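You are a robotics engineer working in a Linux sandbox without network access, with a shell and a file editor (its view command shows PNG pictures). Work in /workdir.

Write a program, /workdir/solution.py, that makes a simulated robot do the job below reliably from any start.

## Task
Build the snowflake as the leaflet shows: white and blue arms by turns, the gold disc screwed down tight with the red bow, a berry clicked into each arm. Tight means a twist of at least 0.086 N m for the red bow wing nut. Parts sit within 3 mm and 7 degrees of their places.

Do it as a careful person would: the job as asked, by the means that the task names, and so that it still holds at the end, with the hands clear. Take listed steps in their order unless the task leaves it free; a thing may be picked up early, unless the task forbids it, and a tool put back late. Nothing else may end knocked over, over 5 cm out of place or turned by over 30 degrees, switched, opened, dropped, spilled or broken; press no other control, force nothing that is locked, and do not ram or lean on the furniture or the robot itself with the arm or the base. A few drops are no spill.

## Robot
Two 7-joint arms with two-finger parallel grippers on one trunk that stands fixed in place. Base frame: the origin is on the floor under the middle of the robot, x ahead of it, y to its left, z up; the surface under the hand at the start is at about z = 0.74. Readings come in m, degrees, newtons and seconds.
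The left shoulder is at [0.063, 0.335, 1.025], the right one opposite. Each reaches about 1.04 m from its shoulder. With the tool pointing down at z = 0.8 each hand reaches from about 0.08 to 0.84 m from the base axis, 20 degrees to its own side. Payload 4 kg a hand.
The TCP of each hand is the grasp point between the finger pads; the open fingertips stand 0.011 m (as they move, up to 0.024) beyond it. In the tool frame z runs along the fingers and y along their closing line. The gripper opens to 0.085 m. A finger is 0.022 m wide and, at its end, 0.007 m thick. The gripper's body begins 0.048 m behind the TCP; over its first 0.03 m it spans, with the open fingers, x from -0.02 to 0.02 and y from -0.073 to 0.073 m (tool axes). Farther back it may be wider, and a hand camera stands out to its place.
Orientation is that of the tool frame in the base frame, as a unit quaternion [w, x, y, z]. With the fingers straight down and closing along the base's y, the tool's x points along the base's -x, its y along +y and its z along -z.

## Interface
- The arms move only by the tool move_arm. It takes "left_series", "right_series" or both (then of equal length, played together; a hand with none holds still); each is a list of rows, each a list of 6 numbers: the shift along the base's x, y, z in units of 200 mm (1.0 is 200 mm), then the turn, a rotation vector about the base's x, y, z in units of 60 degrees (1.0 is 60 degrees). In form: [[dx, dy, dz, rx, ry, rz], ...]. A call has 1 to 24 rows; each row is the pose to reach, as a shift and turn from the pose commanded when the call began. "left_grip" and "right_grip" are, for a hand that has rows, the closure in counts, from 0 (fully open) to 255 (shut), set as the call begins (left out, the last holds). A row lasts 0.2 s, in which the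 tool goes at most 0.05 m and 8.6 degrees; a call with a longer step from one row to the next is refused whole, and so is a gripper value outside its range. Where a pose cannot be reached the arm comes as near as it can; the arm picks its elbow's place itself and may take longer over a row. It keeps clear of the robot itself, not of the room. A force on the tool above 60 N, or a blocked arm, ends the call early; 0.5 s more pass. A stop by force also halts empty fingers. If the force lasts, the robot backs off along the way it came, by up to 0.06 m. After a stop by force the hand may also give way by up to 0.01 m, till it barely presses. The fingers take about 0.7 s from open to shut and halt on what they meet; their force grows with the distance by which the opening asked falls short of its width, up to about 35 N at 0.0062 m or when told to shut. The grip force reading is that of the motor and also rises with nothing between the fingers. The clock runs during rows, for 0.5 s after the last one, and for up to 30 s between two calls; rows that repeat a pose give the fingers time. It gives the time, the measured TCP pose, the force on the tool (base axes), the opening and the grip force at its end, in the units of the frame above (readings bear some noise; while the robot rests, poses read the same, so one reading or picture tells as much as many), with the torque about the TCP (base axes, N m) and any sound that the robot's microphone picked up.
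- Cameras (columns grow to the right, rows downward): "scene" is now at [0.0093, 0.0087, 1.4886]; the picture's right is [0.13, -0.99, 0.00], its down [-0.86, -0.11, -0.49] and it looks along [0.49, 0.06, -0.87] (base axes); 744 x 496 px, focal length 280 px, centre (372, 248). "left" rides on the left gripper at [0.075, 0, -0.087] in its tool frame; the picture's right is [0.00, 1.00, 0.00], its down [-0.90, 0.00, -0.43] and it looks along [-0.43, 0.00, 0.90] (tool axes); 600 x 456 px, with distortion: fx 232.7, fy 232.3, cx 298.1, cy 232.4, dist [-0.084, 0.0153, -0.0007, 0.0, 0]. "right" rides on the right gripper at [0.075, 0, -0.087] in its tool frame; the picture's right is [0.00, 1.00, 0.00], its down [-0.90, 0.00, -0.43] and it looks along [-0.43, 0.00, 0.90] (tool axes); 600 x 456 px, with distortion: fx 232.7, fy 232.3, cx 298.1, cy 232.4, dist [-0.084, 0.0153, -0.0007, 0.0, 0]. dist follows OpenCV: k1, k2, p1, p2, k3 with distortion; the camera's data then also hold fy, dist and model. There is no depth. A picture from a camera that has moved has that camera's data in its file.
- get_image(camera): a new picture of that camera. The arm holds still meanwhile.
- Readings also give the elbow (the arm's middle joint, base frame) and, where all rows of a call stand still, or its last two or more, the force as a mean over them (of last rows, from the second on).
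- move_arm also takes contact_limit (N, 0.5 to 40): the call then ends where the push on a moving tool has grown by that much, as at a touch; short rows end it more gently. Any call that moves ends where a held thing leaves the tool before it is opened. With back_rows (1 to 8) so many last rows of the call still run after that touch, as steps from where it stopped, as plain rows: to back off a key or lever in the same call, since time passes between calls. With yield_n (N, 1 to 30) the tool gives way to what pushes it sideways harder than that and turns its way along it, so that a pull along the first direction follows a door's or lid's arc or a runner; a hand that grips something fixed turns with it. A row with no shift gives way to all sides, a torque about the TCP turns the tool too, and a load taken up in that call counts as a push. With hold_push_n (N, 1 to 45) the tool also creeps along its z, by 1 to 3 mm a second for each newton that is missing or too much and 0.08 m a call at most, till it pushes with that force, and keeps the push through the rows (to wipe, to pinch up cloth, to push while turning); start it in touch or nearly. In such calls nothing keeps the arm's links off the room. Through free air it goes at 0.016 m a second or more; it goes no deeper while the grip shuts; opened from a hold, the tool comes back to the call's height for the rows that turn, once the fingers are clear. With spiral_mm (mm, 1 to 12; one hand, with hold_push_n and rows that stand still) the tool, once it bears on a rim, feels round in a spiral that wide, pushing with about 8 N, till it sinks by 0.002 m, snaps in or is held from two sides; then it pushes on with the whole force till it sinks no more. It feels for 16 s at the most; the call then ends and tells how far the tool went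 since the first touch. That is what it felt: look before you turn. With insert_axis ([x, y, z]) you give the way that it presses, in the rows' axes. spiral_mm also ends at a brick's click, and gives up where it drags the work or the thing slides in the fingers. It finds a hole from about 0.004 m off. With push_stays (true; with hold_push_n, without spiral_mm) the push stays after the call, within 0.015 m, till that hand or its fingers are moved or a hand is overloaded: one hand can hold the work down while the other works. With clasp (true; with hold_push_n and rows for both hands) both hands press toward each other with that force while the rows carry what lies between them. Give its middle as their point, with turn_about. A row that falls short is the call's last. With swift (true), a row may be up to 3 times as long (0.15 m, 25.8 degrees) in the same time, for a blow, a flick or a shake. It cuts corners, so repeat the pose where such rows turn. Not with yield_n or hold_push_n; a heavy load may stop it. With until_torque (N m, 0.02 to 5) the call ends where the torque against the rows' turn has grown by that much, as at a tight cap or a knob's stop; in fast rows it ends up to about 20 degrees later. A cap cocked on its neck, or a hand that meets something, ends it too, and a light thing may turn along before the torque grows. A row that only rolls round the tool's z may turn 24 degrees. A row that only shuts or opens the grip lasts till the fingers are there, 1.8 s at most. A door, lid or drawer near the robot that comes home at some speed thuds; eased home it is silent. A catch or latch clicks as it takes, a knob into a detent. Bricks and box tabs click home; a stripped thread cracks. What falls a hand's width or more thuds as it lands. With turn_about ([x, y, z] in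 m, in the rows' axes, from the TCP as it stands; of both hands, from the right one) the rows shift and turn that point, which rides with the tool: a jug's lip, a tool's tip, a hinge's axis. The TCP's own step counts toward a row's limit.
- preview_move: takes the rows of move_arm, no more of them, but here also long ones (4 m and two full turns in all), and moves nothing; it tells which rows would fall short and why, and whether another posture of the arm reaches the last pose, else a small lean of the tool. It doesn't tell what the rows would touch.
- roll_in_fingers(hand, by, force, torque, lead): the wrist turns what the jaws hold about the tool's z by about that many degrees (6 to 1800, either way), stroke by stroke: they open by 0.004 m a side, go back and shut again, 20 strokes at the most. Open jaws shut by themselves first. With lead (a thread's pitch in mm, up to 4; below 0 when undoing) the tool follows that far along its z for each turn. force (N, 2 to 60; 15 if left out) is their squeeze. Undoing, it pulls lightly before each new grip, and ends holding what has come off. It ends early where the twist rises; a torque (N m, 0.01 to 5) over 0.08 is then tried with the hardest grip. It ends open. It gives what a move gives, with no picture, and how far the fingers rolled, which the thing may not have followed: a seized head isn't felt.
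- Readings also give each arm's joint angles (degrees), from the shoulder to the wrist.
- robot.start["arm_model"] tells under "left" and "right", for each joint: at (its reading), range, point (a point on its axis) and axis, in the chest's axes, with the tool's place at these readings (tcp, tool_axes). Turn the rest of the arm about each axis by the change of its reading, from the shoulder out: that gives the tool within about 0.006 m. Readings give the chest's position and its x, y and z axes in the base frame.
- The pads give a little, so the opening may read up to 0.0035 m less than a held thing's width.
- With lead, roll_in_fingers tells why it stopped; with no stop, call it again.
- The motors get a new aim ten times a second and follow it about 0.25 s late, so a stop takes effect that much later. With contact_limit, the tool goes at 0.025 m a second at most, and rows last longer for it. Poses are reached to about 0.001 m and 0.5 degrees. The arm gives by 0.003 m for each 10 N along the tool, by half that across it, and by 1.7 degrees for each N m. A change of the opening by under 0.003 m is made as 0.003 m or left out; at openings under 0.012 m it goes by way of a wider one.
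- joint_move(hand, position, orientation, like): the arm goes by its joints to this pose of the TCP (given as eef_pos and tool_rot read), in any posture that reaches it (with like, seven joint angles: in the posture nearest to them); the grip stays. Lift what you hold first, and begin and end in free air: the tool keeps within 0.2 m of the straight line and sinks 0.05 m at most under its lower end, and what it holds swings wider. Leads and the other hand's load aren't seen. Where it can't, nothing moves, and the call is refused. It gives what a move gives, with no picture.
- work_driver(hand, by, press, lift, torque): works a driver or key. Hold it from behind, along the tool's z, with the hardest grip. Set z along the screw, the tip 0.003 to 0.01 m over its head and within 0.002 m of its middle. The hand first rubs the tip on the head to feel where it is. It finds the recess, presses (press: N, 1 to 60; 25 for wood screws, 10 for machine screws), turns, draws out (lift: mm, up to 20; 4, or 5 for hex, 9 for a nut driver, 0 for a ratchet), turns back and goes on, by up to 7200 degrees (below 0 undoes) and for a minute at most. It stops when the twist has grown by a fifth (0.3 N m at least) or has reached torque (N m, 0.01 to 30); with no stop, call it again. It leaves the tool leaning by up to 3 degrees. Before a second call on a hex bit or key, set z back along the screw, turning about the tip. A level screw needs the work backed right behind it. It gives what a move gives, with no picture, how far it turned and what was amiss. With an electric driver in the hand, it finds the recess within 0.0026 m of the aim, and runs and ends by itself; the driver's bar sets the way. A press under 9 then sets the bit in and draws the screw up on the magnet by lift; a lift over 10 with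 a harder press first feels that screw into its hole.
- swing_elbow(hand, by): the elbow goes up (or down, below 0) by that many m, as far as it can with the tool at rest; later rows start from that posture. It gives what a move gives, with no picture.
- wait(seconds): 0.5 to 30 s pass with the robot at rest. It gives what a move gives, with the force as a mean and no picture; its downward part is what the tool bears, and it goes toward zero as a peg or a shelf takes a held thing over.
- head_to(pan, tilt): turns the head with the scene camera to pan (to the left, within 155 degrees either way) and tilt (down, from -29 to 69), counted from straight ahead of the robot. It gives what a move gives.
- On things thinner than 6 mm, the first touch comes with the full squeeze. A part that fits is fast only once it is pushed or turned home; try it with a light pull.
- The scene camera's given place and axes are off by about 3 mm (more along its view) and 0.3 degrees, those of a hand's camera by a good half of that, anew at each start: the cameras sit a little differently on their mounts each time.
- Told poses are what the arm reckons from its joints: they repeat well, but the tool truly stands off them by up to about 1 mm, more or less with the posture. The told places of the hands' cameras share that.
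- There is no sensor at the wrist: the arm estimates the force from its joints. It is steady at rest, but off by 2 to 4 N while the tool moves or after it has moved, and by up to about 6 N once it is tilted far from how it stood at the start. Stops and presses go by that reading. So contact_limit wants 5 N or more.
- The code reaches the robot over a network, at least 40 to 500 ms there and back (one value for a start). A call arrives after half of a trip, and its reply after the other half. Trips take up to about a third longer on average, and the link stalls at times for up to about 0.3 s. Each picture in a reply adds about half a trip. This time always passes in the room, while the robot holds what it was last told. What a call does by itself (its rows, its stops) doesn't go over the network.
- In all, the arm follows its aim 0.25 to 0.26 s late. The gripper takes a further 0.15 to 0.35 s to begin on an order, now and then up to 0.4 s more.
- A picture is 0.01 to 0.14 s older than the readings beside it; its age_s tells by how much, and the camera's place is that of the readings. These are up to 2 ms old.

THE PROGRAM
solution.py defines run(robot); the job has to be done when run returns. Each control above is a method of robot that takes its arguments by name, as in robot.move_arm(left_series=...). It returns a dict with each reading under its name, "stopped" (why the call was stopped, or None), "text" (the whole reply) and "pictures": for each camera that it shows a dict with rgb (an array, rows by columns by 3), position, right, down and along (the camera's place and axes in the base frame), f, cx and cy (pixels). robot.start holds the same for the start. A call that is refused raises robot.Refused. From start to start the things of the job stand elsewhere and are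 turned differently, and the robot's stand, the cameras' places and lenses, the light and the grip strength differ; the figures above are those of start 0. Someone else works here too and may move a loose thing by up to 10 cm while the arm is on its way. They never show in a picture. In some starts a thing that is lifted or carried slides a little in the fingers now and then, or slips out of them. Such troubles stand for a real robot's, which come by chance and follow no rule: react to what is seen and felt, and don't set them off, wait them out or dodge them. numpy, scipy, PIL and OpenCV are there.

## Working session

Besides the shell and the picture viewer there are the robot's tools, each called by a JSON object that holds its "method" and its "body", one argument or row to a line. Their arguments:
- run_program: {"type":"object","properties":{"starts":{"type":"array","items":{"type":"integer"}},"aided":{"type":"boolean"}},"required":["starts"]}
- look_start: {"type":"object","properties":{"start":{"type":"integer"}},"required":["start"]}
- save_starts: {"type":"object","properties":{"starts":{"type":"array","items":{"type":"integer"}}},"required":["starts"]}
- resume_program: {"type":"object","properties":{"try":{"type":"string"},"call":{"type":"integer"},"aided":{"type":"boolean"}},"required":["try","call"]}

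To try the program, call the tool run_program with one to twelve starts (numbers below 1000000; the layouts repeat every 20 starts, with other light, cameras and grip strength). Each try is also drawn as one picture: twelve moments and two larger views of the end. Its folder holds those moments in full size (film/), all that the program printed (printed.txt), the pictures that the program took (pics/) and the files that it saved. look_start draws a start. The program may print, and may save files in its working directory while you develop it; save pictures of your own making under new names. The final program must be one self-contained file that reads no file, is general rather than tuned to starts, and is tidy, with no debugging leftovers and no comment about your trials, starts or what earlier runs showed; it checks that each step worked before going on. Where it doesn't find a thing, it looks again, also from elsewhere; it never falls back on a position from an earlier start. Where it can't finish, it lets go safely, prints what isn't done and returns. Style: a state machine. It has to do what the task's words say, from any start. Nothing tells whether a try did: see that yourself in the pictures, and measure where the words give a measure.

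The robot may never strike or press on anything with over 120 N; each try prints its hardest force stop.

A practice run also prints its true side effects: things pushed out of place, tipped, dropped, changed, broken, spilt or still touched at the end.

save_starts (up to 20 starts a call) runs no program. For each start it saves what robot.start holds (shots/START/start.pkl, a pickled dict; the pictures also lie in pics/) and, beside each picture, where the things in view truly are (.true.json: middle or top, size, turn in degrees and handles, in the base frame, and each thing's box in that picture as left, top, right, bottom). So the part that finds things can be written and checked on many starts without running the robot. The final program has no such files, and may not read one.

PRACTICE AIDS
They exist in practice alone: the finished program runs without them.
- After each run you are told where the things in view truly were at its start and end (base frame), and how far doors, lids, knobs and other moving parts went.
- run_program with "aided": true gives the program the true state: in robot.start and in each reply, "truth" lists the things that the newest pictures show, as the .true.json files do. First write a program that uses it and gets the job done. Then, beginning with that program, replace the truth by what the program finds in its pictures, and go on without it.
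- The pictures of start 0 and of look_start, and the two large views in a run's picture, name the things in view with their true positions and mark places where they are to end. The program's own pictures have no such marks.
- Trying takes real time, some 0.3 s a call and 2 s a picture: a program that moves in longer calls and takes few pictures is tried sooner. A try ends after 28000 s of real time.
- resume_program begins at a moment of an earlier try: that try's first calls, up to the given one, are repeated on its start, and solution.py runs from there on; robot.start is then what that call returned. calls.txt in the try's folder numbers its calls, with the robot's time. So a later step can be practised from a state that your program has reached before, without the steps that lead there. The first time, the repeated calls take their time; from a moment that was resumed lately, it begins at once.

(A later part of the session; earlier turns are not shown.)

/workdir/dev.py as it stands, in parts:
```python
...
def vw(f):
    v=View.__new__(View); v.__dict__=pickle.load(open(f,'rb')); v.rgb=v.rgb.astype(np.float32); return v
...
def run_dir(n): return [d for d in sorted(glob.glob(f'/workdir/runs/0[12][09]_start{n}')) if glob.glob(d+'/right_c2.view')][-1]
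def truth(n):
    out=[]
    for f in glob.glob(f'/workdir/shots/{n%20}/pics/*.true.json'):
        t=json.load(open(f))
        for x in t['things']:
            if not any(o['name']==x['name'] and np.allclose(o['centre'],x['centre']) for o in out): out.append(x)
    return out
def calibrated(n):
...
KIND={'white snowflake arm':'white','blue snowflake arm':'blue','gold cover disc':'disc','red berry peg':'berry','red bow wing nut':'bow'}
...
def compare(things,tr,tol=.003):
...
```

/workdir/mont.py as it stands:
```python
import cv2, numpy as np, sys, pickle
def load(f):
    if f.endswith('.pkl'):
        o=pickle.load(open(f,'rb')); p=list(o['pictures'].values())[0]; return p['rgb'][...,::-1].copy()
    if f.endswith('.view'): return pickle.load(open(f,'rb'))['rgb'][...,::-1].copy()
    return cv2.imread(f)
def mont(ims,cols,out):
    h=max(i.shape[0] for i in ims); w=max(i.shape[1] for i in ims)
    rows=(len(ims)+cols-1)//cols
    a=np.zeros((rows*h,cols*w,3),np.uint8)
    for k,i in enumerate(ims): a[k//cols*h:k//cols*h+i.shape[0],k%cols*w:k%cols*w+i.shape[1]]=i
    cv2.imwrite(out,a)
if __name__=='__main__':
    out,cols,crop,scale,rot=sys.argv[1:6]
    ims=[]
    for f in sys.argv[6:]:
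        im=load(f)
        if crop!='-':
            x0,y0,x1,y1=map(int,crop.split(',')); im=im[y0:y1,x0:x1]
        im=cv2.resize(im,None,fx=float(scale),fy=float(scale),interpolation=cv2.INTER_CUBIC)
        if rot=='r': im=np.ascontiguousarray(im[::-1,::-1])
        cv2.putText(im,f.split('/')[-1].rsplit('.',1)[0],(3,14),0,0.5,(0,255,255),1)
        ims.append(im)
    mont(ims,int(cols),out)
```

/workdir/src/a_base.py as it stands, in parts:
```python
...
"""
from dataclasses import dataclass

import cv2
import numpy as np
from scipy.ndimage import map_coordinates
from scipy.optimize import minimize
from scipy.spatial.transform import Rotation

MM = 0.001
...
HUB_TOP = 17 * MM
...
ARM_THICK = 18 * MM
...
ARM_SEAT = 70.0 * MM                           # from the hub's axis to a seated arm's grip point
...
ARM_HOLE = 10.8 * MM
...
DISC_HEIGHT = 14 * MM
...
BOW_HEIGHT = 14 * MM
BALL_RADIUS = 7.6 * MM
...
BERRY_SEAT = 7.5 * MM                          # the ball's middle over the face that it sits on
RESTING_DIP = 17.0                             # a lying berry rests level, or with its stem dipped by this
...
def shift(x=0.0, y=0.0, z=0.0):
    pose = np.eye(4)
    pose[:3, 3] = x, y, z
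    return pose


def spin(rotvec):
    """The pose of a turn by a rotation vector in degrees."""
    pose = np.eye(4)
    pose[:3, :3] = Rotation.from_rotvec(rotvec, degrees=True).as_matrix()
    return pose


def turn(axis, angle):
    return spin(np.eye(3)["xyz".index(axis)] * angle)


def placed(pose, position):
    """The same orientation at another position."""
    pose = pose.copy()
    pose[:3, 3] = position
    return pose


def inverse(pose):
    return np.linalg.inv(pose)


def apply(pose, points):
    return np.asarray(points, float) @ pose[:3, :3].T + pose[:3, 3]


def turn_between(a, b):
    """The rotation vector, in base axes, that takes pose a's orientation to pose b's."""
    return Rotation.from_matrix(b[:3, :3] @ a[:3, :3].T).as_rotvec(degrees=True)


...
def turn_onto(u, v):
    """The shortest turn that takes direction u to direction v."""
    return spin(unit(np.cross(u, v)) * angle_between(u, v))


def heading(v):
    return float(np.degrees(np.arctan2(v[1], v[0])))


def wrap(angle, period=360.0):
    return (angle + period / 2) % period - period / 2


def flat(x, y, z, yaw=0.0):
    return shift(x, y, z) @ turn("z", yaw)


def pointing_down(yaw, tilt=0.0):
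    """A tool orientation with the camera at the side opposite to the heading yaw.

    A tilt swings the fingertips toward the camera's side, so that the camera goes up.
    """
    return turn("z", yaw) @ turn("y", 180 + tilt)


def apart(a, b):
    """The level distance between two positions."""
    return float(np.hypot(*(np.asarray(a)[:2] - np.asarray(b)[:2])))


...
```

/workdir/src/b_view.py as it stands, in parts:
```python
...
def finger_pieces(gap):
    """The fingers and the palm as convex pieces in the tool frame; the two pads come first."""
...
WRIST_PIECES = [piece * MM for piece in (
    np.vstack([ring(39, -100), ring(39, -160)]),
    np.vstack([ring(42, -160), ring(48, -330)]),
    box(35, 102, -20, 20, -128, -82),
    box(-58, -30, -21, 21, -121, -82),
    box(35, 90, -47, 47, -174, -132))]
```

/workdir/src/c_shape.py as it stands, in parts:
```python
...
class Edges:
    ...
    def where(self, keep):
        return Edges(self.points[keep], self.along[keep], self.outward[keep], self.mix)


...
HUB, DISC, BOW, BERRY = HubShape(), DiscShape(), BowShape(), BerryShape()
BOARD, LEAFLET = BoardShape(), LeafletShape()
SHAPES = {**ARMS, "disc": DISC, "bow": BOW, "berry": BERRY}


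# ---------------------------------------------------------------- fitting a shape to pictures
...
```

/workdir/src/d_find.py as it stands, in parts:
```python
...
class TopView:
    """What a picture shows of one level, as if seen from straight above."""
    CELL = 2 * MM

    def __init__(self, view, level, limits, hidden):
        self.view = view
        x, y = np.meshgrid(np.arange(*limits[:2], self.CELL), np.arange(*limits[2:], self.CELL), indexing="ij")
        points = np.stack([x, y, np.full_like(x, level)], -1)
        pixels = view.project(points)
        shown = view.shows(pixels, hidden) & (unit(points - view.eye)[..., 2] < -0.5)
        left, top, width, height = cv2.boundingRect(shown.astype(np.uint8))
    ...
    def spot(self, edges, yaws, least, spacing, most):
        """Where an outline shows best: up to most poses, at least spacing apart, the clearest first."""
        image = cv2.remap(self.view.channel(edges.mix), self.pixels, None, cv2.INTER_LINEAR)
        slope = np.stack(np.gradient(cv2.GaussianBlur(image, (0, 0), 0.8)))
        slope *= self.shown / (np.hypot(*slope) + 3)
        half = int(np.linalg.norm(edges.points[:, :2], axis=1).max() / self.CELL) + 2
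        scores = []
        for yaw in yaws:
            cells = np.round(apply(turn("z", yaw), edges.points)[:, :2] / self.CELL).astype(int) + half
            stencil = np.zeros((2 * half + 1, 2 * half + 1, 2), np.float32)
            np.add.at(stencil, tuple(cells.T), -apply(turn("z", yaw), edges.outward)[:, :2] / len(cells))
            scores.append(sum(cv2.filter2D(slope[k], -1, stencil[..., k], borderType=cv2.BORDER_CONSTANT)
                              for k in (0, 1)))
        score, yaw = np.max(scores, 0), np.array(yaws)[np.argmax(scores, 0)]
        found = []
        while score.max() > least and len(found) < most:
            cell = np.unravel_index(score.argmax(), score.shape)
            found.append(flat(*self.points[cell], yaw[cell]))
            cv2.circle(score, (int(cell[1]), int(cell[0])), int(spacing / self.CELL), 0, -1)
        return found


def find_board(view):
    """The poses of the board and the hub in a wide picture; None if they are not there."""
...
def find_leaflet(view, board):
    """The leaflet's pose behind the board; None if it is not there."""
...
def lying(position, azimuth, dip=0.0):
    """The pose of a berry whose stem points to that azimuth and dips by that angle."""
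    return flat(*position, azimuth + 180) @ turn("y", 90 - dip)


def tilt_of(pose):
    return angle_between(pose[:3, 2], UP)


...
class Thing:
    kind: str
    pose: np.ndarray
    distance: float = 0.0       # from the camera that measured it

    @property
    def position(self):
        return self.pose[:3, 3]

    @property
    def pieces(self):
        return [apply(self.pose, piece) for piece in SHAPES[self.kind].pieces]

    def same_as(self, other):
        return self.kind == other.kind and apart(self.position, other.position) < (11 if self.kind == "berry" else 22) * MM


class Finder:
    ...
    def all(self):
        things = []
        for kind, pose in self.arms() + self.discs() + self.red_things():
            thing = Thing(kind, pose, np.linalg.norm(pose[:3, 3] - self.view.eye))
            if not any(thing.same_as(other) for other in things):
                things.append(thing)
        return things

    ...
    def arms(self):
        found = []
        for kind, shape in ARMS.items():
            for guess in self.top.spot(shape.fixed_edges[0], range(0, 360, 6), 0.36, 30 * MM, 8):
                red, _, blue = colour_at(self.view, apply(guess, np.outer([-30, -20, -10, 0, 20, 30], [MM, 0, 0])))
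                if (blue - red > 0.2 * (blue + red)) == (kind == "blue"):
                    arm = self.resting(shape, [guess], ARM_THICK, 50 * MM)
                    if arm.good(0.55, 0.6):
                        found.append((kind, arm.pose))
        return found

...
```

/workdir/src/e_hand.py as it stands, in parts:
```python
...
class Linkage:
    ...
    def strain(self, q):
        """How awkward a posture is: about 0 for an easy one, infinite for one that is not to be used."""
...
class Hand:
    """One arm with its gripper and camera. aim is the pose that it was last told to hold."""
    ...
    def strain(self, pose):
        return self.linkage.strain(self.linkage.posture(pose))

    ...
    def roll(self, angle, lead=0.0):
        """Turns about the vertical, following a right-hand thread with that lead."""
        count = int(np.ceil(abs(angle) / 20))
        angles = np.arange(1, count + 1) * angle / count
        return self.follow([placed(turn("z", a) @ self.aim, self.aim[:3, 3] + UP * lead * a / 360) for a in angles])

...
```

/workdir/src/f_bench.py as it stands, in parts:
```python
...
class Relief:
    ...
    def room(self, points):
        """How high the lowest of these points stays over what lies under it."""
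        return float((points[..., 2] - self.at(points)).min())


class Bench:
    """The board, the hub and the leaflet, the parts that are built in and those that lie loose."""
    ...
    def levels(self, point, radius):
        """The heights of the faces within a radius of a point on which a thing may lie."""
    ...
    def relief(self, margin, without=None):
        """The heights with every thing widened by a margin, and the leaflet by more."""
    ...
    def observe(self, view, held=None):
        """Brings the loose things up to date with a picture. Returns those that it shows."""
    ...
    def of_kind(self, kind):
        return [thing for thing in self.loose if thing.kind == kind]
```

```bash
cd /workdir && python3 - <<'EOF'
s=open('/workdir/src/a_base.py').read()
s=s.replace('''from dataclasses import dataclass
''','''from dataclasses import dataclass
from enum import Enum
from functools import lru_cache
''').replace("from scipy.optimize import minimize\n","from scipy.spatial import ConvexHull\n")
s=s.replace('''def spin(rotvec):''','''def spin(rotvec):''').replace('''def turn(axis, angle):
    return spin(np.eye(3)["xyz".index(axis)] * angle)
''','''def turn(axis, angle):
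    i, j = {"x": (1, 2), "y": (2, 0), "z": (0, 1)}[axis]
    pose = np.eye(4)
    pose[i, i] = pose[j, j] = np.cos(np.radians(angle))
    pose[j, i] = np.sin(np.radians(angle))
    pose[i, j] = -pose[j, i]
    return pose
''')
s+='''def surface(pieces, spacing):
    """Points that cover the faces of convex pieces."""
    points = []
    for piece in pieces:
        for corners in piece[ConvexHull(piece).simplices]:
            n = int(np.ceil(np.linalg.norm(corners - np.roll(corners, 1, 0), axis=1).max() / spacing))
            i, j = np.nonzero(np.add.outer(np.arange(n + 1), np.arange(n + 1)) <= n)
            points.append(np.c_[i, j, n - i - j] @ corners / n)
    points = np.vstack(list(pieces) + points)
    return points[np.unique(np.round(points / spacing), axis=0, return_index=True)[1]]


''' if 'def surface' not in s else ''
open('/workdir/src/a_base.py','w').write(s)
s=open('/workdir/src/b_view.py').read()
if 'hand_cloud' not in s:
    s=s.rstrip('\n')+'''
WRIST_CLOUD = surface(WRIST_PIECES, 16 * MM)


@lru_cache(maxsize=None)
def finger_cloud(millimetres):
    pieces = finger_pieces(millimetres * MM)
    return np.vstack([surface(pieces[:4], 3.5 * MM), surface(pieces[4:], 10 * MM)])


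def hand_cloud(*gaps):
    """Points all over the hand, with the fingers at each of these openings."""
    return np.vstack([WRIST_CLOUD] + [finger_cloud(round(gap / MM)) for gap in gaps])


'''
open('/workdir/src/b_view.py','w').write(s)
s=open('/workdir/src/d_find.py').read()
s=s.replace("CELL = 2 * MM","CELL = 2.8 * MM").replace("range(0, 360, 6), 0.36","range(0, 360, 8), 0.33").replace("(np.hypot(*slope) + 3)","(np.hypot(*slope) + 4)")
s=s.replace('''    distance: float = 0.0       # from the camera that measured it
''','''    distance: float = 0.0       # from the camera that measured it
    troubles: int = 0
''')
open('/workdir/src/d_find.py','w').write(s)
EOF
cat > src/g_plan.py <<'EOF'
# ---------------------------------------------------------------- choosing hand, grasp and place

@dataclass
class Grasp:
    tool: np.ndarray
    opening: float
    squeezes: tuple         # the openings to ask for, one after the other
    widths: tuple           # the least and the most that the opening reads with the thing held
    cost: float = 0.0
    builds: bool = False    # the thing can be built in with this grasp
    true: bool = True       # the thing keeps its attitude as the fingers close


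def holding(point, orientation, in_tool):
    """The pose of that orientation which has a point at the place in_tool, given in mm."""
    return placed(orientation, point - orientation[:3, :3] @ in_tool * MM)


def arm_grasps(pose):
    """Lightly across the ends of the long branches; else across the tail or the short branches."""
    for yaw, cost in ((0, 0.0), (180, 1.0)):
        for lean, high in ((0, 6), (0, 9), (0, 12), (-14, 8), (14, 8)):
            tool = holding(apply(pose, [0, 0, (high - 20) * MM]), pose @ pointing_down(yaw, lean), [0, 0, 20])
            for opening in (57, 53):
                extra = abs(lean) / 10 + (high - 6) / 4 + (57 - opening) / 4
                yield Grasp(tool, opening * MM, (48 * MM, 45 * MM), (38 * MM, 49 * MM), cost + extra, True)
        for x, width in ((-24, 16), (31, 37)):
            tool = pose @ shift(x * MM, 0, 10 * MM) @ pointing_down(yaw)
            yield Grasp(tool, (width + 9) * MM, ((width - 4) * MM,), ((width - 9) * MM, (width + 2) * MM), 4.0)


def disc_grasps(pose):
    for yaw in range(0, 360, 20):
        for lean in (0, -12, 12):
            tool = holding(apply(pose, [0, 0, (9 + abs(lean) / 10) * MM]), pose @ pointing_down(yaw, lean), [0, 0, 20])
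            yield Grasp(tool, 42 * MM, (26 * MM,), (27 * MM, 31 * MM), abs(lean) / 8, True)


def bow_grasps(pose):
    """By the wings' ends, from above or from a side to turn it over; else across the knot."""
    middle = apply(pose, [0, 0, BOW_HEIGHT / 2])
    by_wings = dict(opening=53 * MM, squeezes=(39 * MM,), widths=(40.3 * MM, 44.5 * MM))
    level = turn("z", heading(pose[:3, 0]))
    if tilt_of(pose) < 40:
        for yaw in (90, -90):
            for depth in (19.3, 21.3):
                tool = holding(middle, pose @ pointing_down(yaw), [0, 0, depth])
                yield Grasp(tool, cost=(depth - 19.3) / 2, builds=True, **by_wings)
    for yaw in (90, -90):
        for lean in (-25, 0, 25, 40, 50):
            orientation = turn_onto(level[:3, 0], pose[:3, 0]) @ level @ pointing_down(yaw, lean)
            yield Grasp(holding(middle, orientation, [-0.11 * lean, 0, 19.3]), cost=1.0, **by_wings)
    for yaw in (0, 180):
        for lean in (0, -15, 15):
            orientation = turn_onto(level[:3, 0], pose[:3, 0]) @ level @ pointing_down(yaw, lean)
            tool = holding(middle, pose @ pointing_down(yaw, lean) if tilt_of(pose) < 40 else orientation, [0, 0, 20.5])
            yield Grasp(tool, 24 * MM, (10 * MM,), (12 * MM, 17 * MM), 2.0 + abs(lean) / 10)


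def berry_grasps(pose):
    """By the ball: along the stem if it stands or lies dipped; else from above, to lay it down anew."""
    ball = pose[:3, 3]
    by_ball = dict(opening=24 * MM, squeezes=(12 * MM,), widths=(13.8 * MM, 18 * MM))
    if tilt_of(pose) < 30:
        for yaw in range(0, 360, 20):
            for lean in (0, -18, 18):
                tool = holding(ball, pointing_down(yaw, lean), [-0.3 * lean, 0, 19.5 + abs(lean) / 25])
                yield Grasp(tool, cost=abs(lean) / 15, builds=True, **by_ball)
        return
    azimuth = heading(-pose[:3, 2])
    if tilt_of(pose) < 90 - RESTING_DIP / 2:
        yield Grasp(holding(ball, pointing_down(azimuth + 180, 55), [-5.8, 0, 20.2]), builds=True, **by_ball)
    for yaw, way in ((azimuth + 180, 1), (azimuth, -1)):
        for offset in (3, 0, -4, -7):
            for lean in (0, -15, 15):
                tool = holding(ball, pointing_down(yaw, lean), [way * offset, 0, 20])
                yield Grasp(tool, cost=(1 - way) / 4 + (3 - offset) / 8 + abs(lean) / 10, **by_ball)
    for swing in range(15, 360, 15):
        orientation = pointing_down(azimuth + swing)
        across = np.vstack([apply(pose, piece) - ball for piece in BERRY.pieces]) @ orientation[:3, 1] / MM
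        for offset in (0, -4, 4, -7, 7):
            tool = holding(ball, orientation, [offset, -(across.max() + across.min()) / 2, 18.5])
            yield Grasp(tool, (np.ptp(across) + 8) * MM, (12 * MM,), (13.5 * MM, 29 * MM), 3 + abs(offset) / 5, true=False)


GRASPS = {"white": arm_grasps, "blue": arm_grasps, "disc": disc_grasps, "bow": bow_grasps, "berry": berry_grasps}
SLOTS = {"white": (0, 2, 4), "blue": (1, 3, 5)}


def slot_pose(hub, slot):
    return hub @ turn("z", 60 * slot) @ shift(ARM_SEAT, 0, ARM_THICK - HUB_TOP)


def homes_of(bench, kind):
    """The free places of a kind of part in the snowflake, each with the poses that it allows."""
    if kind in SLOTS:
        homes = {("arm", slot): [slot_pose(bench.hub, slot)] for slot in SLOTS[kind]}
    elif kind == "berry":
        arms = [bench.built["arm", slot].pose if ("arm", slot) in bench.built else slot_pose(bench.hub, slot)
                for slot in range(6)]
        homes = {("berry", slot): [flat(*apply(arm, [ARM_HOLE, 0, BERRY_SEAT]), yaw) for yaw in range(0, 360, 20)]
                 for slot, arm in enumerate(arms)}
    else:
        height = ARM_THICK - HUB_TOP + (DISC_HEIGHT if kind == "bow" else 0)
        homes = {(kind, 0): [flat(*apply(bench.hub, [0, 0, height]), yaw) for yaw in range(0, 360, 20)]}
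    return {key: poses for key, poses in homes.items() if key not in bench.built}


def lies_in(thing, bench, key):
    """Whether a loose thing lies where a part, or the fingers that bring it, have to go."""
    points = np.vstack(thing.pieces)
    if key[0] == "arm":
        x, y, _ = apply(inverse(slot_pose(bench.hub, key[1])), points).T
        return bool(np.any((x > -50 * MM) & (x < 56 * MM) & (abs(y) < np.where(x < 20 * MM, 46 * MM, 27 * MM))))
    middle = apply(slot_pose(bench.hub, key[1]), [ARM_HOLE, 0, 0]) if key[0] == "berry" else bench.hub[:3, 3]
    near = np.hypot(*(points - middle)[:, :2].T) < (25 if key[0] == "berry" else 42) * MM
    return bool(np.any(near & (points[:, 2] > bench.hub[2, 3] + 3 * MM)))


def attitudes(thing, true):
    """How a thing may be laid down, if its grasp holds it true: (pose at release, pose at rest, cost)."""
    if thing.kind in SLOTS:
        return [(shift(z=ARM_THICK),) * 2 + (0.0,)]
    if thing.kind == "disc":
        return [(np.eye(4),) * 2 + (0.0,)]
    if thing.kind == "bow":
        def rolled(angle):
            half = BOW_HEIGHT / 2
            return shift(z=half * (1 + 0.8 * abs(np.sin(np.radians(angle * 2))) / 2)) @ turn("x", angle) @ shift(z=-half)
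        return [(rolled(rest + short), rolled(rest), abs(short) / 10)
                for rest in (0, 90, -90) for short in (0, 15, -15)]
    ball = [0, 0, BALL_RADIUS + 0.5 * MM]
    dip = min(90 - tilt_of(thing.pose), RESTING_DIP)
    options = [(lying(ball, 0, dip), lying(ball, 0, 0), 0.0)]
    return options + [(lying(ball, 0, RESTING_DIP + 2), lying(ball, 0, RESTING_DIP), 0.0)] * true


@dataclass
class Plan:
    cost: float
    thing: Thing = None
    hand: Hand = None
    grasp: Grasp = None
    place: np.ndarray = None        # the thing's pose at release
    key: tuple = None               # its place in the snowflake; None if it is only laid down


NO_PLAN = Plan(np.inf)


def cheapest(plans):
    return min(plans, key=lambda plan: plan.cost, default=NO_PLAN)


class Planner:
    """Weighs the ways to move one thing, by the arms' postures and the room that the hands have."""
    CLEAR = 0.5 * MM
    DROPS = {"white": 1 * MM, "blue": 1 * MM, "disc": 1 * MM, "bow": 6 * MM, "berry": 2.5 * MM}

    def __init__(self, bench, hands, thing):
        self.bench, self.hands, self.thing = bench, hands, thing
        self.reliefs = [bench.relief(margin * MM, thing) for margin in (1.5, 3.0, 5.5)]
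        self.chance = np.random.default_rng(thing.troubles)
        self.home_strains = {}

    def crowding(self, tool, grasp, drop=0.0):
        """The cost of the room that the hand lacks, and by how much it has to stay higher."""
        cloud = apply(tool, hand_cloud(grasp.opening, np.mean(grasp.widths)))
        rooms = np.array([relief.room(cloud) for relief in self.reliefs])
        higher = max(0.0, self.CLEAR - rooms[0])
        if higher > drop:
            return np.inf, 0.0
        return 1.2 * np.sum(rooms + higher < self.CLEAR / 2) + higher / (2 * MM), higher

    def picks(self, builds):
        """The possible picks as plans without a place, the cheapest first."""
        plans = []
        for grasp in GRASPS[self.thing.kind](self.thing.pose):
            if grasp.builds or not builds:
                cost = grasp.cost + self.crowding(grasp.tool, grasp)[0] + 3 * self.thing.troubles * self.chance.random()
                for hand in self.hands if np.isfinite(cost) else ():
                    way = 3 * np.linalg.norm((grasp.tool - hand.aim)[:3, 3]) + np.linalg.norm(turn_between(grasp.tool, hand.aim)) / 300
                    plans.append(Plan(cost + way + hand.strain(grasp.tool), self.thing, hand, grasp))
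        return sorted((plan for plan in plans if np.isfinite(plan.cost)), key=lambda plan: plan.cost)

    def placing(self, pick, options):
        """Completes a pick with the best of the options, each a (cost, pose, key)."""
        from_thing = inverse(self.thing.pose) @ pick.grasp.tool
        best = NO_PLAN
        for cost, pose, key in options:
            if pick.cost + cost >= best.cost:
                continue
            cost += pick.cost + pick.hand.strain(pose @ from_thing)
            if cost < best.cost:
                crowding, higher = self.crowding(pose @ from_thing, pick.grasp, self.DROPS[self.thing.kind])
                place = pose if key else shift(z=higher) @ pose
                best = cheapest([best, Plan(cost + crowding, self.thing, pick.hand, pick.grasp, place, key)])
        return best

    def building(self):
        """The best way to build the thing in at once."""
        others = [thing for thing in self.bench.loose if thing is not self.thing]
        options = [(0.0, pose, key) for key, poses in homes_of(self.bench, self.thing.kind).items()
                   if not any(lies_in(thing, self.bench, key) for thing in others) for pose in poses]
        best = NO_PLAN
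        for pick in self.picks(builds=True):
            if pick.cost < best.cost:
                best = cheapest([best, self.placing(pick, options)])
        return best

    def laying(self, picks=None):
        """The best way to lay the thing down in the clear, so that it can be built in from there."""
        best, options = NO_PLAN, {}
        for pick in picks or self.picks(builds=False):
            true = pick.grasp.true
            if true not in options:
                options[true] = self.clear_places(true)
            if options[true] and pick.cost + options[true][0][0] < best.cost:
                best = cheapest([best, self.placing(pick, options[true])])
        return best

    def clear_places(self, true):
        """The options for laying the thing down, the cheapest first."""
        bench, kind = self.bench, self.thing.kind
        wide = bench.relief(22 * MM, self.thing, edges=False)
        options = []
        for x in np.arange(-0.09, 0.125, 0.035):
            for y in np.outer([1, -1], [0.165, 0.2, 0.235, 0.27, 0.305, 0.44, 0.48]).ravel():
                spot = apply(bench.board, [x, y, 0])
                spot[2] = bench.levels(spot, 0.0)[0]
                for yaw in range(0, 360, 30):
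                    for release, rest, cost in attitudes(self.thing, true):
                        there = Thing(kind, flat(*spot, yaw) @ rest)
                        outline = apply(there.pose, OUTLINES[kind])
                        if np.all(abs(wide.at(outline) - spot[2]) < MM) and np.hypot(*(outline - bench.hub[:3, 3]).T[:2]).min() > 0.135:
                            cost += 3 * apart(spot, self.thing.position) + (abs(y) > 0.4) + self.onward(there)
                            options.append((cost + self.thing.troubles * self.chance.random(), flat(*spot, yaw) @ release, None))
        return sorted(options, key=lambda option: option[0])

    def onward(self, thing):
        """Roughly what it would cost to build a thing in from where it lies."""
        best = 12 + 20 * apart(thing.position, self.bench.hub[:3, 3])
        grasps = (grasp for grasp in GRASPS[thing.kind](thing.pose) if grasp.cost <= 1)
        for index, grasp in enumerate(takewhile(lambda grasp: grasp.builds, grasps)):
            for hand in self.hands:
                if (hand, index) not in self.home_strains:
                    from_thing = inverse(thing.pose) @ grasp.tool
                    self.home_strains[hand, index] = min(
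                        hand.strain(pose @ from_thing) for poses in homes_of(self.bench, thing.kind).values() for pose in poses)
                cost = grasp.cost + self.home_strains[hand, index]
                if cost < best:
                    cost += hand.strain(grasp.tool)
                    best = min(best, cost + self.crowding(grasp.tool, grasp)[0]) if cost < best else best
        return best


EOF
python3 - <<'EOF'
s=open('/workdir/src/a_base.py').read()
s=s.replace("from functools import lru_cache\n","from functools import lru_cache\nfrom itertools import takewhile\n") if 'takewhile' not in s else s
open('/workdir/src/a_base.py','w').write(s)
s=open('/workdir/src/c_shape.py').read()
s=s.replace('''"berry": BERRY}
''','''"berry": BERRY}
CLOUDS = {kind: surface(shape.pieces, 4 * MM) for kind, shape in SHAPES.items()}
''') if 'CLOUDS' not in s else s
open('/workdir/src/c_shape.py','w').write(s)
s=open('/workdir/src/g_plan.py').read()
s=s.replace("OUTLINES[kind]","CLOUDS[kind]").replace(", edges=False)",")")
open('/workdir/src/g_plan.py','w').write(s)
EOF
cat >> dev.py <<'EOF'
def true_bench(n):
    tr=truth(n); hub=[x for x in tr if 'hub' in x['name']][0]['centre']
    B=Bench(flat(*hub[:2],.749),flat(*hub[:2],.766),flat(hub[0]+.29,hub[1],.74))
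    for x in tr:
        k=KIND.get(x['name'])
        if not k: continue
        c=np.array(x['centre'])
        if k in SLOTS: P=flat(*c,x['yaw']+90)@shift(-.0021,0,.009)
        elif k=='disc': P=flat(*c)@shift(z=-.007)
        elif k=='bow': P=flat(*c,x['yaw'])@turn('x',90 if x['tilt']>60 else 0)@shift(z=-.007)
        elif x['tilt']<10: P=shift(*c)@shift(z=.0057)
        else: P=lying(c,BAZ(x['yaw']),90-x['tilt'])@shift(z=.0057)
        B.loose.append(Thing(k,P,.2))
    return B
BAZ=lambda y:y
EOF
cat > x/t9.py <<'EOF'
from dev import *
for n in (0,1,3):
    v=vw(run_dir(n)+'/scene.view')
    b,h=find_board(v); l=find_leaflet(v,b)
    vs,hub=calibrated(n)
    B=Bench(flat(*hub[:2],.749),flat(*hub[:2],.766),flat(*hub[:2],.749)@inverse(b)@l)
    t=time.time()
    for k in ('ls0','ls1','rs0','rs1'): B.observe(vs[k])
    print(time.time()-t,len(B.loose))
    for x in truth(n):
        if x['name'].startswith(('red berry','white','blue')) and x['yaw']!=-90:
            t=min(B.loose,key=lambda t:apart(t.position,x['centre'])); print(t.kind,x['yaw'],round(wrap(heading(-t.pose[:3,2] if t.kind=='berry' else t.pose[:3,0])-x['yaw'])),end='; ')
    print()
EOF
./py x/t9.py
```

```text
3.753227472305298 14
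white 97.0 90; blue -147.0 90; blue -173.0 90; berry 86.0 -95; berry 70.0 0; berry -148.0 -79; berry -78.0 6; berry 156.0 -4; 
5.062457084655762 14
white 49.0 90; blue -26.0 90; blue -142.0 91; berry 110.0 0; berry -63.0 -1; berry -92.0 -43; berry -4.0 41; berry 162.0 -8; 
3.782860040664673 14
white -10.0 90; blue 155.0 90; blue -123.0 90; berry -150.0 0; berry -33.0 -42; berry 38.0 1; berry -37.0 1; 
```

```bash
cd /workdir && cat >> src/g_plan.py <<'EOF'
def next_move(bench, hands, kind, things):
    """What to do next to get one of these things of a kind built in."""
    planners = [Planner(bench, hands, thing) for thing in things]
    best = cheapest(planner.building() for planner in planners)
    if best.cost < 7:
        return best
    in_the_way = min(([thing for thing in bench.loose if lies_in(thing, bench, key) and [thing] != things]
                      for key in homes_of(bench, kind)), key=len)
    if in_the_way:
        planners = [Planner(bench, hands, thing) for thing in in_the_way]
    for planner in sorted(planners, key=lambda planner: cheapest(planner.picks(builds=False)).cost):
        plan = planner.laying()
        if np.isfinite(plan.cost):
            return plan if plan.cost + 2 < best.cost else best
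    return best


EOF
cat > x/t10.py <<'EOF'
from dev import *
import sys
for n in map(int,sys.argv[1:]):
    s=pickle.load(open(f'shots/{n}/start.pkl','rb')); hands=[Hand(None,k,s) for k in ('left','right')]
    for h in hands: h.aim=placed(pointing_down(180),[.36,.45*h.side,1.0])
    B=true_bench(n); out=[]; t=time.time()
    for kind in COUNTS:
        for it in range(20):
            if not B.of_kind(kind): break
            p=next_move(B,hands,kind,B.of_kind(kind))
            if not np.isfinite(p.cost): out.append(f'**FAIL {kind} {[t.position for t in B.of_kind(kind)]}'); break
            out.append(f"{p.thing.kind[:3]}{p.hand.name[0].upper()}{p.key[1] if p.key else '>'}{'' if p.grasp.true else '!'}:{p.cost:.0f}")
            B.loose.remove(p.thing)
            for h in hands: h.aim=placed(pointing_down(180),[.36,.45*h.side,1.0])
            p.hand.aim=shift(z=.04)@p.place@inverse(p.thing.pose)@p.grasp.tool
            if p.key: B.built[p.key]=Thing(p.thing.kind,p.place)
            else:
                P=p.place; k=p.thing.kind; z=B.levels(P[:3,3],0)[0]
                if k=='berry': P=lying([*P[:2,3],z+.0077],heading(-P[:3,2]),17 if tilt_of(P)<80 else 0)
                if k=='bow' and tilt_of(P)<40: P=flat(*P[:2,3],z,heading(P[:3,0]))
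                B.loose.append(Thing(k,P,.2))
    print(n,f'{time.time()-t:.0f}s',' '.join(out),flush=True)
EOF
./py x/t10.py 0 1 2 3 4 5 6 7 8 9 > /tmp/a.txt 2>&1 & ./py x/t10.py 10 11 12 13 14 15 16 17 18 19 > /tmp/b.txt 2>&1; wait; cat /tmp/a.txt /tmp/b.txt
```

```text
0 9s whiL0:3 whiR2:4 bluR>:3 whiL>:8 whiL4:0 bluR3:3 bluR1:2 berR>:1 bluL5:5 disL0:0 bowR0:1 berR0:1 berR1:4 berR>:1 berL2:3 berL>:3 berL3:3 berL>:6 berL4:3 berL>!:24 berL>:2 berL5:1
1 9s whiL2:1 whiR0:2 bluR>:1 whiR4:3 bluR3:1 bluR5:2 bluR1:3 disR0:1 bowR0:1 berL1:2 berL>:3 berL0:2 berL>!:21 berL>:0 berL2:1 berL>!:23 berL>:0 berR3:3 berL>!:23 berR4:4 **FAIL berry [array([0.7736, 0.1414, 0.7477])]
2 6s whiL2:1 whiL4:1 whiL0:3 bluL1:1 bluR3:1 bluL5:2 disR0:1 bowR0:2 berL0:1 berL>:1 berL1:2 berL>:2 berL2:2 berL>:2 berL3:2 berL>!:23 berR4:3 **FAIL berry [array([0.6885, 0.2988, 0.7476])]
3 6s whiL0:2 whiL2:1 bluL>:1 whiL4:3 bluL1:1 bluR5:3 bluR3:5 disR0:1 bowR0:3 berR0:1 berL1:1 berL>:2 berL2:1 berR>:3 berR3:2 berL>!:21 berL4:3 berL>!:21 berL>:1 berL5:1
4 5s whiL0:3 whiL2:3 bluL>:1 whiL4:5 bluL1:1 bluR5:2 bluR3:2 disR0:1 bowR0:5 berR0:1 berR1:1 berL2:1 berL>:2 berL3:1 berL>:4 berL4:2 berR>:3 berR5:1
5 9s whiL0:3 whiR2:4 bluL>:2 whiL4:6 bluL1:1 bluL3:2 bluR5:3 disR0:0 bowR0:3 berL0:1 berL1:1 berL>:1 berL2:3 berL>:3 berL3:4 berL>!:21 berL>:1 berL4:3 berL>!:24 berL>:2 berL5:3
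6 10s whiL2:1 whiR0:2 berR>:1 whiR4:3 bluR5:1 bluR1:2 bluR3:3 disR0:1 bowR0:1 berR0:1 berR1:3 berR>:2 berR2:1 berL>:2 berR3:3 berR>:3 berR4:1 berL>!:20 berL>:1 berL5:1
7 8s whiL2:1 whiL0:2 whiR4:3 bluR3:1 bluL1:1 bluR5:1 disR0:0 bowR0:2 berL0:1 berL>:2 berL1:2 berL>:2 berL2:2 berL>:2 berL3:2 berL>!:22 berR4:4 **FAIL berry [array([0.6663, 0.1867, 0.7477])]
8 8s whiR2:1 whiL0:2 bluR>:2 whiR4:3 bluR3:1 bluR5:2 bluR1:3 disR0:1 bowR0:1 berL0:1 berL1:1 berL2:0 berL>:2 berR3:3 berL>:2 berR4:3 berL>!:20 berL>:0 berR5:3
9 9s whiL0:3 whiR2:4 whiL4:6 bluL1:0 bluR5:1 bluR3:1 disR0:1 bowL0:3 berL0:1 berL1:1 berL>:1 berL2:1 berL>:3 berL3:3 berL>:3 berL4:3 berR>:2 berR5:1
10 12s whiL0:2 whiL2:1 bluL>:2 whiR4:4 bluR3:1 bluR1:2 berR>:1 bluR5:3 disR0:0 bowR0:2 berR0:1 berR1:4 berL>:2 berR2:3 berL>:3 berL3:3 berL>!:21 berL>:0 berR4:3 berL>!:22 berL>:0 berR5:3
11 16s whiL2:1 berR>:2 whiR0:2 bluR>:1 whiR4:3 bluR3:1 bluR5:1 bluR1:1 disR0:1 bowR>:7 bowR0:0 berR0:3 berL>:1 berL1:3 berL>:1 berL2:1 berL>!:20 berL>:0 berL3:1 berL>!:21 berL>:1 berL4:1 **FAIL berry [array([0.7097, 0.0939, 0.7477])]
12 10s whiR0:3 whiR2:2 whiR4:3 bluR5:1 bluR1:2 bluL>:6 bluL3:1 disR0:1 **FAIL bow [array([ 0.404, -0.475,  0.74 ])] berR0:1 berR1:1 berR>:1 berR2:2 berR>:2 berR3:2 berL>:2 berR4:3 berR>:3 berR5:1
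13 13s whiL2:3 whiL0:3 **FAIL white [array([0.4599, 0.3866, 0.758 ])] bluL1:1 bluR3:3 bluR5:4 disR0:0 bowR0:1 berR>:1 berL4:2 berL>:2 berL0:3 berL>:2 berL1:3 berL>:3 berL2:3 berL>!:21 berL>:0 berR3:3 berL>!:21 berL>:0 berR5:3
14 8s whiR2:4 whiR0:4 whiL4:4 bluL1:1 bluR5:3 bluR3:4 disR0:1 bowR0:1 berR0:1 berR1:1 berL2:1 berL>:2 berL3:2 berL>:5 berL4:2 berL>!:25 berL>:2 berL5:3
15 8s whiL0:2 whiL2:2 bluL>:2 whiR4:4 bluR3:1 bluR5:2 bluR1:2 disR0:1 bowR0:1 berR0:1 berL1:1 berL>:1 berR2:3 berL>:2 berL3:2 berL>:5 berL4:2 berL>!:22 berR5:5
16 7s whiL0:3 whiL4:4 berL>:2 whiR2:5 bluR5:1 bluR3:2 bluR1:3 disR0:1 bowR0:1 berR0:1 berR1:1 berL2:4 berL>:3 berL3:2 berL>!:20 berL>:1 berL4:2 **FAIL berry [array([0.5788, 0.1405, 0.7477])]
17 6s whiL2:3 whiL0:3 bluL>:2 whiL4:3 bluL1:0 bluR3:1 bluR5:1 disR0:0 bowR0:1 berL0:1 berL1:1 berL>:2 berL2:3 berL>:2 berR3:3 **FAIL berry [array([0.5942, 0.2758, 0.7477]), array([0.6094, 0.2318, 0.7477])]
18 6s whiR0:2 whiL2:2 whiL4:3 bluL1:0 bluL3:2 bluR5:2 disR0:0 bowR0:2 berL0:1 berL1:1 berL2:4 berL>:1 berL3:2 berL>:2 berL4:2 berL>:5 berR5:3
19 15s whiR0:3 whiR2:2 bluR>:2 whiL4:3 bluL1:0 bluR5:2 bluR3:1 disR0:1 bowR0:1 berR>:2 berR0:2 berL>:2 berR1:3 berL>:3 berR2:3 berL>:3 berR3:3 berL>!:20 berL>:0 berR4:3 **FAIL berry [array([0.6174, 0.1845, 0.7477])]
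```

```bash
cd /workdir && python3 - <<'EOF'
s=open('/workdir/src/g_plan.py').read()
s=s.replace("((0, 6), (0, 9), (0, 12), (-14, 8), (14, 8))","((0, 6), (0, 9), (0, 12), (0, 15), (-14, 8), (14, 8))")
s=s.replace('''        for x, width in ((-24, 16), (31, 37)):
            tool = pose @ shift(x * MM, 0, 10 * MM) @ pointing_down(yaw)
            yield Grasp(tool, (width + 9) * MM, ((width - 4) * MM,), ((width - 9) * MM, (width + 2) * MM), 4.0)
''','''    for yaw, (x, width), high in product((0, 180), ((-24, 16), (31, 37)), (10, 16)):
        tool = pose @ shift(x * MM, 0, high * MM) @ pointing_down(yaw)
        yield Grasp(tool, (width + 9) * MM, ((width - 4) * MM,), ((width - 9) * MM, (width + 2) * MM), 3 + high / 10)
''')
s=s.replace('''    for yaw in (0, 180):
        for lean in (0, -15, 15):
            orientation = turn_onto(level[:3, 0], pose[:3, 0]) @ level @ pointing_down(yaw, lean)
            tool = holding(middle, pose @ pointing_down(yaw, lean) if tilt_of(pose) < 40 else orientation, [0, 0, 20.5])
            yield Grasp(tool, 24 * MM, (10 * MM,), (12 * MM, 17 * MM), 2.0 + abs(lean) / 10)
''','''    for yaw, lean, offset in product((0, 180), (0, -15, 15), (0, -6, 6)):
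        tool = holding(middle, (pose if tilt_of(pose) < 40 else level) @ pointing_down(yaw, lean), [offset, 0, 20.5])
        yield Grasp(tool, 23 * MM, (10 * MM,), (11.3 * MM, 17 * MM), 2 + abs(lean) / 10 + abs(offset) / 8)
''')
s=s.replace('''    level = turn("z", heading(pose[:3, 0]))
''','''    level = turn("z", heading(pose[:3, 0]))
    level = turn_onto(level[:3, 0], pose[:3, 0]) @ level
''')
s=s.replace('''    for yaw in (90, -90):
        for lean in (-25, 0, 25, 40, 50):
            orientation = turn_onto(level[:3, 0], pose[:3, 0]) @ level @ pointing_down(yaw, lean)
            yield Grasp(holding(middle, orientation, [-0.11 * lean, 0, 19.3]), cost=1.0, **by_wings)
''','''    for yaw, lean in product((90, -90), (-25, 0, 25, 40, 50)):
        yield Grasp(holding(middle, level @ pointing_down(yaw, lean), [-0.11 * lean, 0, 19.3]), cost=1.0, **by_wings)
''')
s=s.replace('''        for offset in (0, -4, 4, -7, 7):
            tool = holding(ball, orientation, [offset, -(across.max() + across.min()) / 2, 18.5])
            yield Grasp(tool, (np.ptp(across) + 8) * MM, (12 * MM,), (13.5 * MM, 29 * MM), 3 + abs(offset) / 5, true=False)
''','''        for offset, lean in ((0, 0), (-4, 0), (4, 0), (-7, 0), (7, 0), (3, -20), (-3, 20)):
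            tool = holding(ball, orientation @ turn("y", lean), [offset, -(across.max() + across.min()) / 2, 19])
            cost = 3 + abs(offset) / 5 + abs(lean) / 20
            yield Grasp(tool, (np.ptp(across) + 8) * MM, (12 * MM,), (13.5 * MM, 29 * MM), cost, true=False)
''')
open('/workdir/src/g_plan.py','w').write(s)
s=open('/workdir/src/a_base.py').read()
s=s.replace("import takewhile","import product, takewhile")
open('/workdir/src/a_base.py','w').write(s)
EOF
cat > x/t11.py <<'EOF'
from dev import *
import sys
for n in map(int,sys.argv[1:]):
    v=vw(run_dir(n)+'/scene.view')
    b,h=find_board(v); l=find_leaflet(v,b)
    vs,hub=calibrated(n)
    B=Bench(flat(*hub[:2],.749),flat(*hub[:2],.766),flat(*hub[:2],.749)@inverse(b)@l)
    for k in ('ls0','ls1','rs0','rs1'): B.observe(vs[k])
    print(n,len(B.loose),[c for c in compare(B.loose,truth(n),.008) if c[0] in 'ME'])
    pickle.dump((B.leaflet,[(t.kind,t.pose) for t in B.loose]),open(f'x/B{n}.pkl','wb'))
EOF
./py x/t11.py 0 1 2 3 4 5 > /tmp/a.txt 2>&1 & ./py x/t11.py 6 7 8 9 10 11 > /tmp/b.txt 2>&1; wait; cat /tmp/a.txt /tmp/b.txt
sed -i 's/    B=true_bench(n); out/    B=true_bench(n)\n    if n<12: B.leaflet,L=pickle.load(open(f"x\/B{n}.pkl","rb")); B.loose=[Thing(k,p,.2) for k,p in L]\n    out/' x/t10.py
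./py x/t10.py 0 1 2 3 4 5 6 12 13 > /tmp/a.txt 2>&1 & ./py x/t10.py 7 8 9 10 11 16 17 19 > /tmp/b.txt 2>&1; wait; cat /tmp/a.txt /tmp/b.txt
```

```text
0 14 []
1 14 []
2 14 []
3 14 []
4 14 []
5 14 []
6 14 []
7 14 []
8 14 []
9 14 []
10 14 []
11 14 []
0 7s whiL2:3 berL>:1 whiR0:5 bluR>:2 whiL4:4 bluR3:3 bluR1:2 berR>:1 bluL5:5 disL0:0 bowR0:1 berR0:1 berR1:2 berL2:3 berL>:3 berL3:3 berL>!:22 berL>:2 berR4:3 **FAIL berry [array([0.4987, 0.2707, 0.7566])]
1 15s whiL2:1 whiR0:2 bluR>:1 whiR4:3 bluR3:1 bluR5:2 bluR1:3 disR0:1 bowR0:1 berL1:2 berL>:2 berL0:2 berL>:4 berL2:1 berL>!:20 berL>:0 berR3:3 berL>!:23 berL>:0 berR4:3 berL>!:23 berL>:1 berR5:3
2 12s whiL2:2 whiL4:1 whiL0:3 bluL1:1 bluR3:1 bluL5:2 disR0:1 bowR>:8 bowR0:0 berL0:1 berL>:1 berL1:2 berL>:1 berL2:2 berL>:2 berL3:2 berL>!:22 berR4:6 berL>!:24 berL>:1 berL5:2
3 9s whiL0:2 whiL2:1 bluL>:1 whiL4:3 bluL1:1 bluR5:3 bluR3:5 disR0:1 **FAIL bow [array([ 0.4465, -0.4326,  0.7452])] berR0:1 berL1:1 berL>:2 berL2:1 berR>:3 berR3:2 berL>!:20 berR4:3 berL>!:21 berL>:1 berL5:1
4 8s whiL0:1 whiL2:1 bluL>:1 whiL4:3 bluL1:1 bluR5:2 bluR3:2 disR0:1 **FAIL bow [array([ 0.3177, -0.4118,  0.7396])] berR0:1 berR1:1 berL2:1 berL>:2 berL3:1 berR>:3 berR4:1 berL>:6 berL5:3
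5 11s whiL0:3 whiR2:4 bluL>:2 whiL4:6 bluL1:1 bluL3:2 bluR5:3 disR0:0 **FAIL bow [array([ 0.3892, -0.3226,  0.7382])] berL0:1 berL1:1 berL>:2 berL2:3 berL>:4 berL3:3 berL>!:21 berL>:1 berL4:3 berL>!:24 berL>:2 berL5:3
6 9s whiR0:2 whiR2:2 berR>:3 whiL4:3 bluR1:2 bluR5:1 bluR3:3 disR0:1 bowR0:1 berR0:1 berR1:3 berR>:2 berR2:1 berR>:3 berR3:1 berL>:4 berL4:2 berL>!:21 berL>:1 berL5:1
12 9s whiR0:3 whiR2:2 whiR4:3 bluR5:1 bluR1:2 bluL>:6 bluL3:1 disR0:1 **FAIL bow [array([ 0.404, -0.475,  0.74 ])] berR0:1 berR1:1 berR>:1 berR2:2 berR>:2 berR3:2 berL>:2 berR4:3 berR>:3 berR5:1
13 11s whiL2:3 whiL0:3 whiL4:5 bluL1:1 bluR3:3 bluR5:4 disR0:0 bowR0:1 berR>:1 berL0:3 berL>:1 berL1:3 berL>:2 berL2:3 berL>:3 berL3:3 berL>!:21 berL>:0 berR4:3 berL>!:21 berL>:0 berR5:3
7 10s whiL2:1 whiL0:2 whiR4:3 bluR3:1 bluR5:1 bluR1:2 disR0:1 bowR0:2 berR0:1 berR>:1 berR1:1 berL>:2 berL2:2 berL>:2 berL3:2 berL>:3 berL4:2 berL>!:22 berR5:4
8 11s whiR2:1 whiL0:2 bluR>:2 whiR4:2 bluR3:1 bluR5:1 bluL1:2 disR0:1 bowR0:1 berL0:1 berL1:1 berL>:1 berR2:3 berL>:2 berR3:3 berL>:2 berR4:3 berL>!:20 berL>:0 berR5:3
9 8s whiL0:3 whiR2:4 whiL4:3 bluL1:0 bluR5:1 bluR3:1 disR0:1 bowL0:3 berL0:1 berL1:1 berL>:1 berL2:1 berL>:2 berL3:3 berR>:2 berR4:1 berL>:3 berL5:3
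10 19s whiL0:2 whiL2:1 bluL>:2 whiR4:5 bluR3:1 bluR1:2 berR>:1 bluR5:3 disR0:0 bowR>:6 bowR0:0 berR0:1 berR1:3 berL>:2 berR2:3 berL>:2 berR3:3 berL>!:20 berL>:0 berR4:3 berL>!:21 berL>:0 berR5:3
11 9s whiR2:2 berR>:1 whiR0:4 bluR>:1 whiR4:3 bluR3:1 bluR5:1 bluR1:1 disR0:1 bowR0:3 berL0:3 berL1:2 berL>:1 berL2:1 berL>:1 berL3:3 berL>!:20 berL>:0 berL4:1 berL>:5 berL5:1
16 6s whiL0:3 whiL4:4 berL>:2 whiR2:5 bluR5:1 bluR3:2 bluR1:3 disR0:1 bowR0:1 berR0:1 berR1:1 berL2:4 berL>:3 berL3:2 berL>!:20 berL>:1 berL4:2 **FAIL berry [array([0.5788, 0.1405, 0.7477])]
17 5s whiL2:3 whiL0:3 bluL>:2 whiL4:3 bluL1:0 bluR3:1 bluR5:1 disR0:0 bowR0:1 berL0:1 berL1:1 berL>:2 berL2:3 berL>:2 berR3:3 **FAIL berry [array([0.5942, 0.2758, 0.7477]), array([0.6094, 0.2318, 0.7477])]
19 11s whiR0:3 whiR2:2 bluR>:2 whiL4:3 bluL1:0 bluR5:2 bluR3:1 disR0:1 bowR0:1 berR>:2 berR0:2 berL>:2 berR1:3 berL>:3 berR2:3 berL>:3 berR3:3 berL>!:20 berL>:0 berR4:3 **FAIL berry [array([0.6174, 0.1845, 0.7477])]
```

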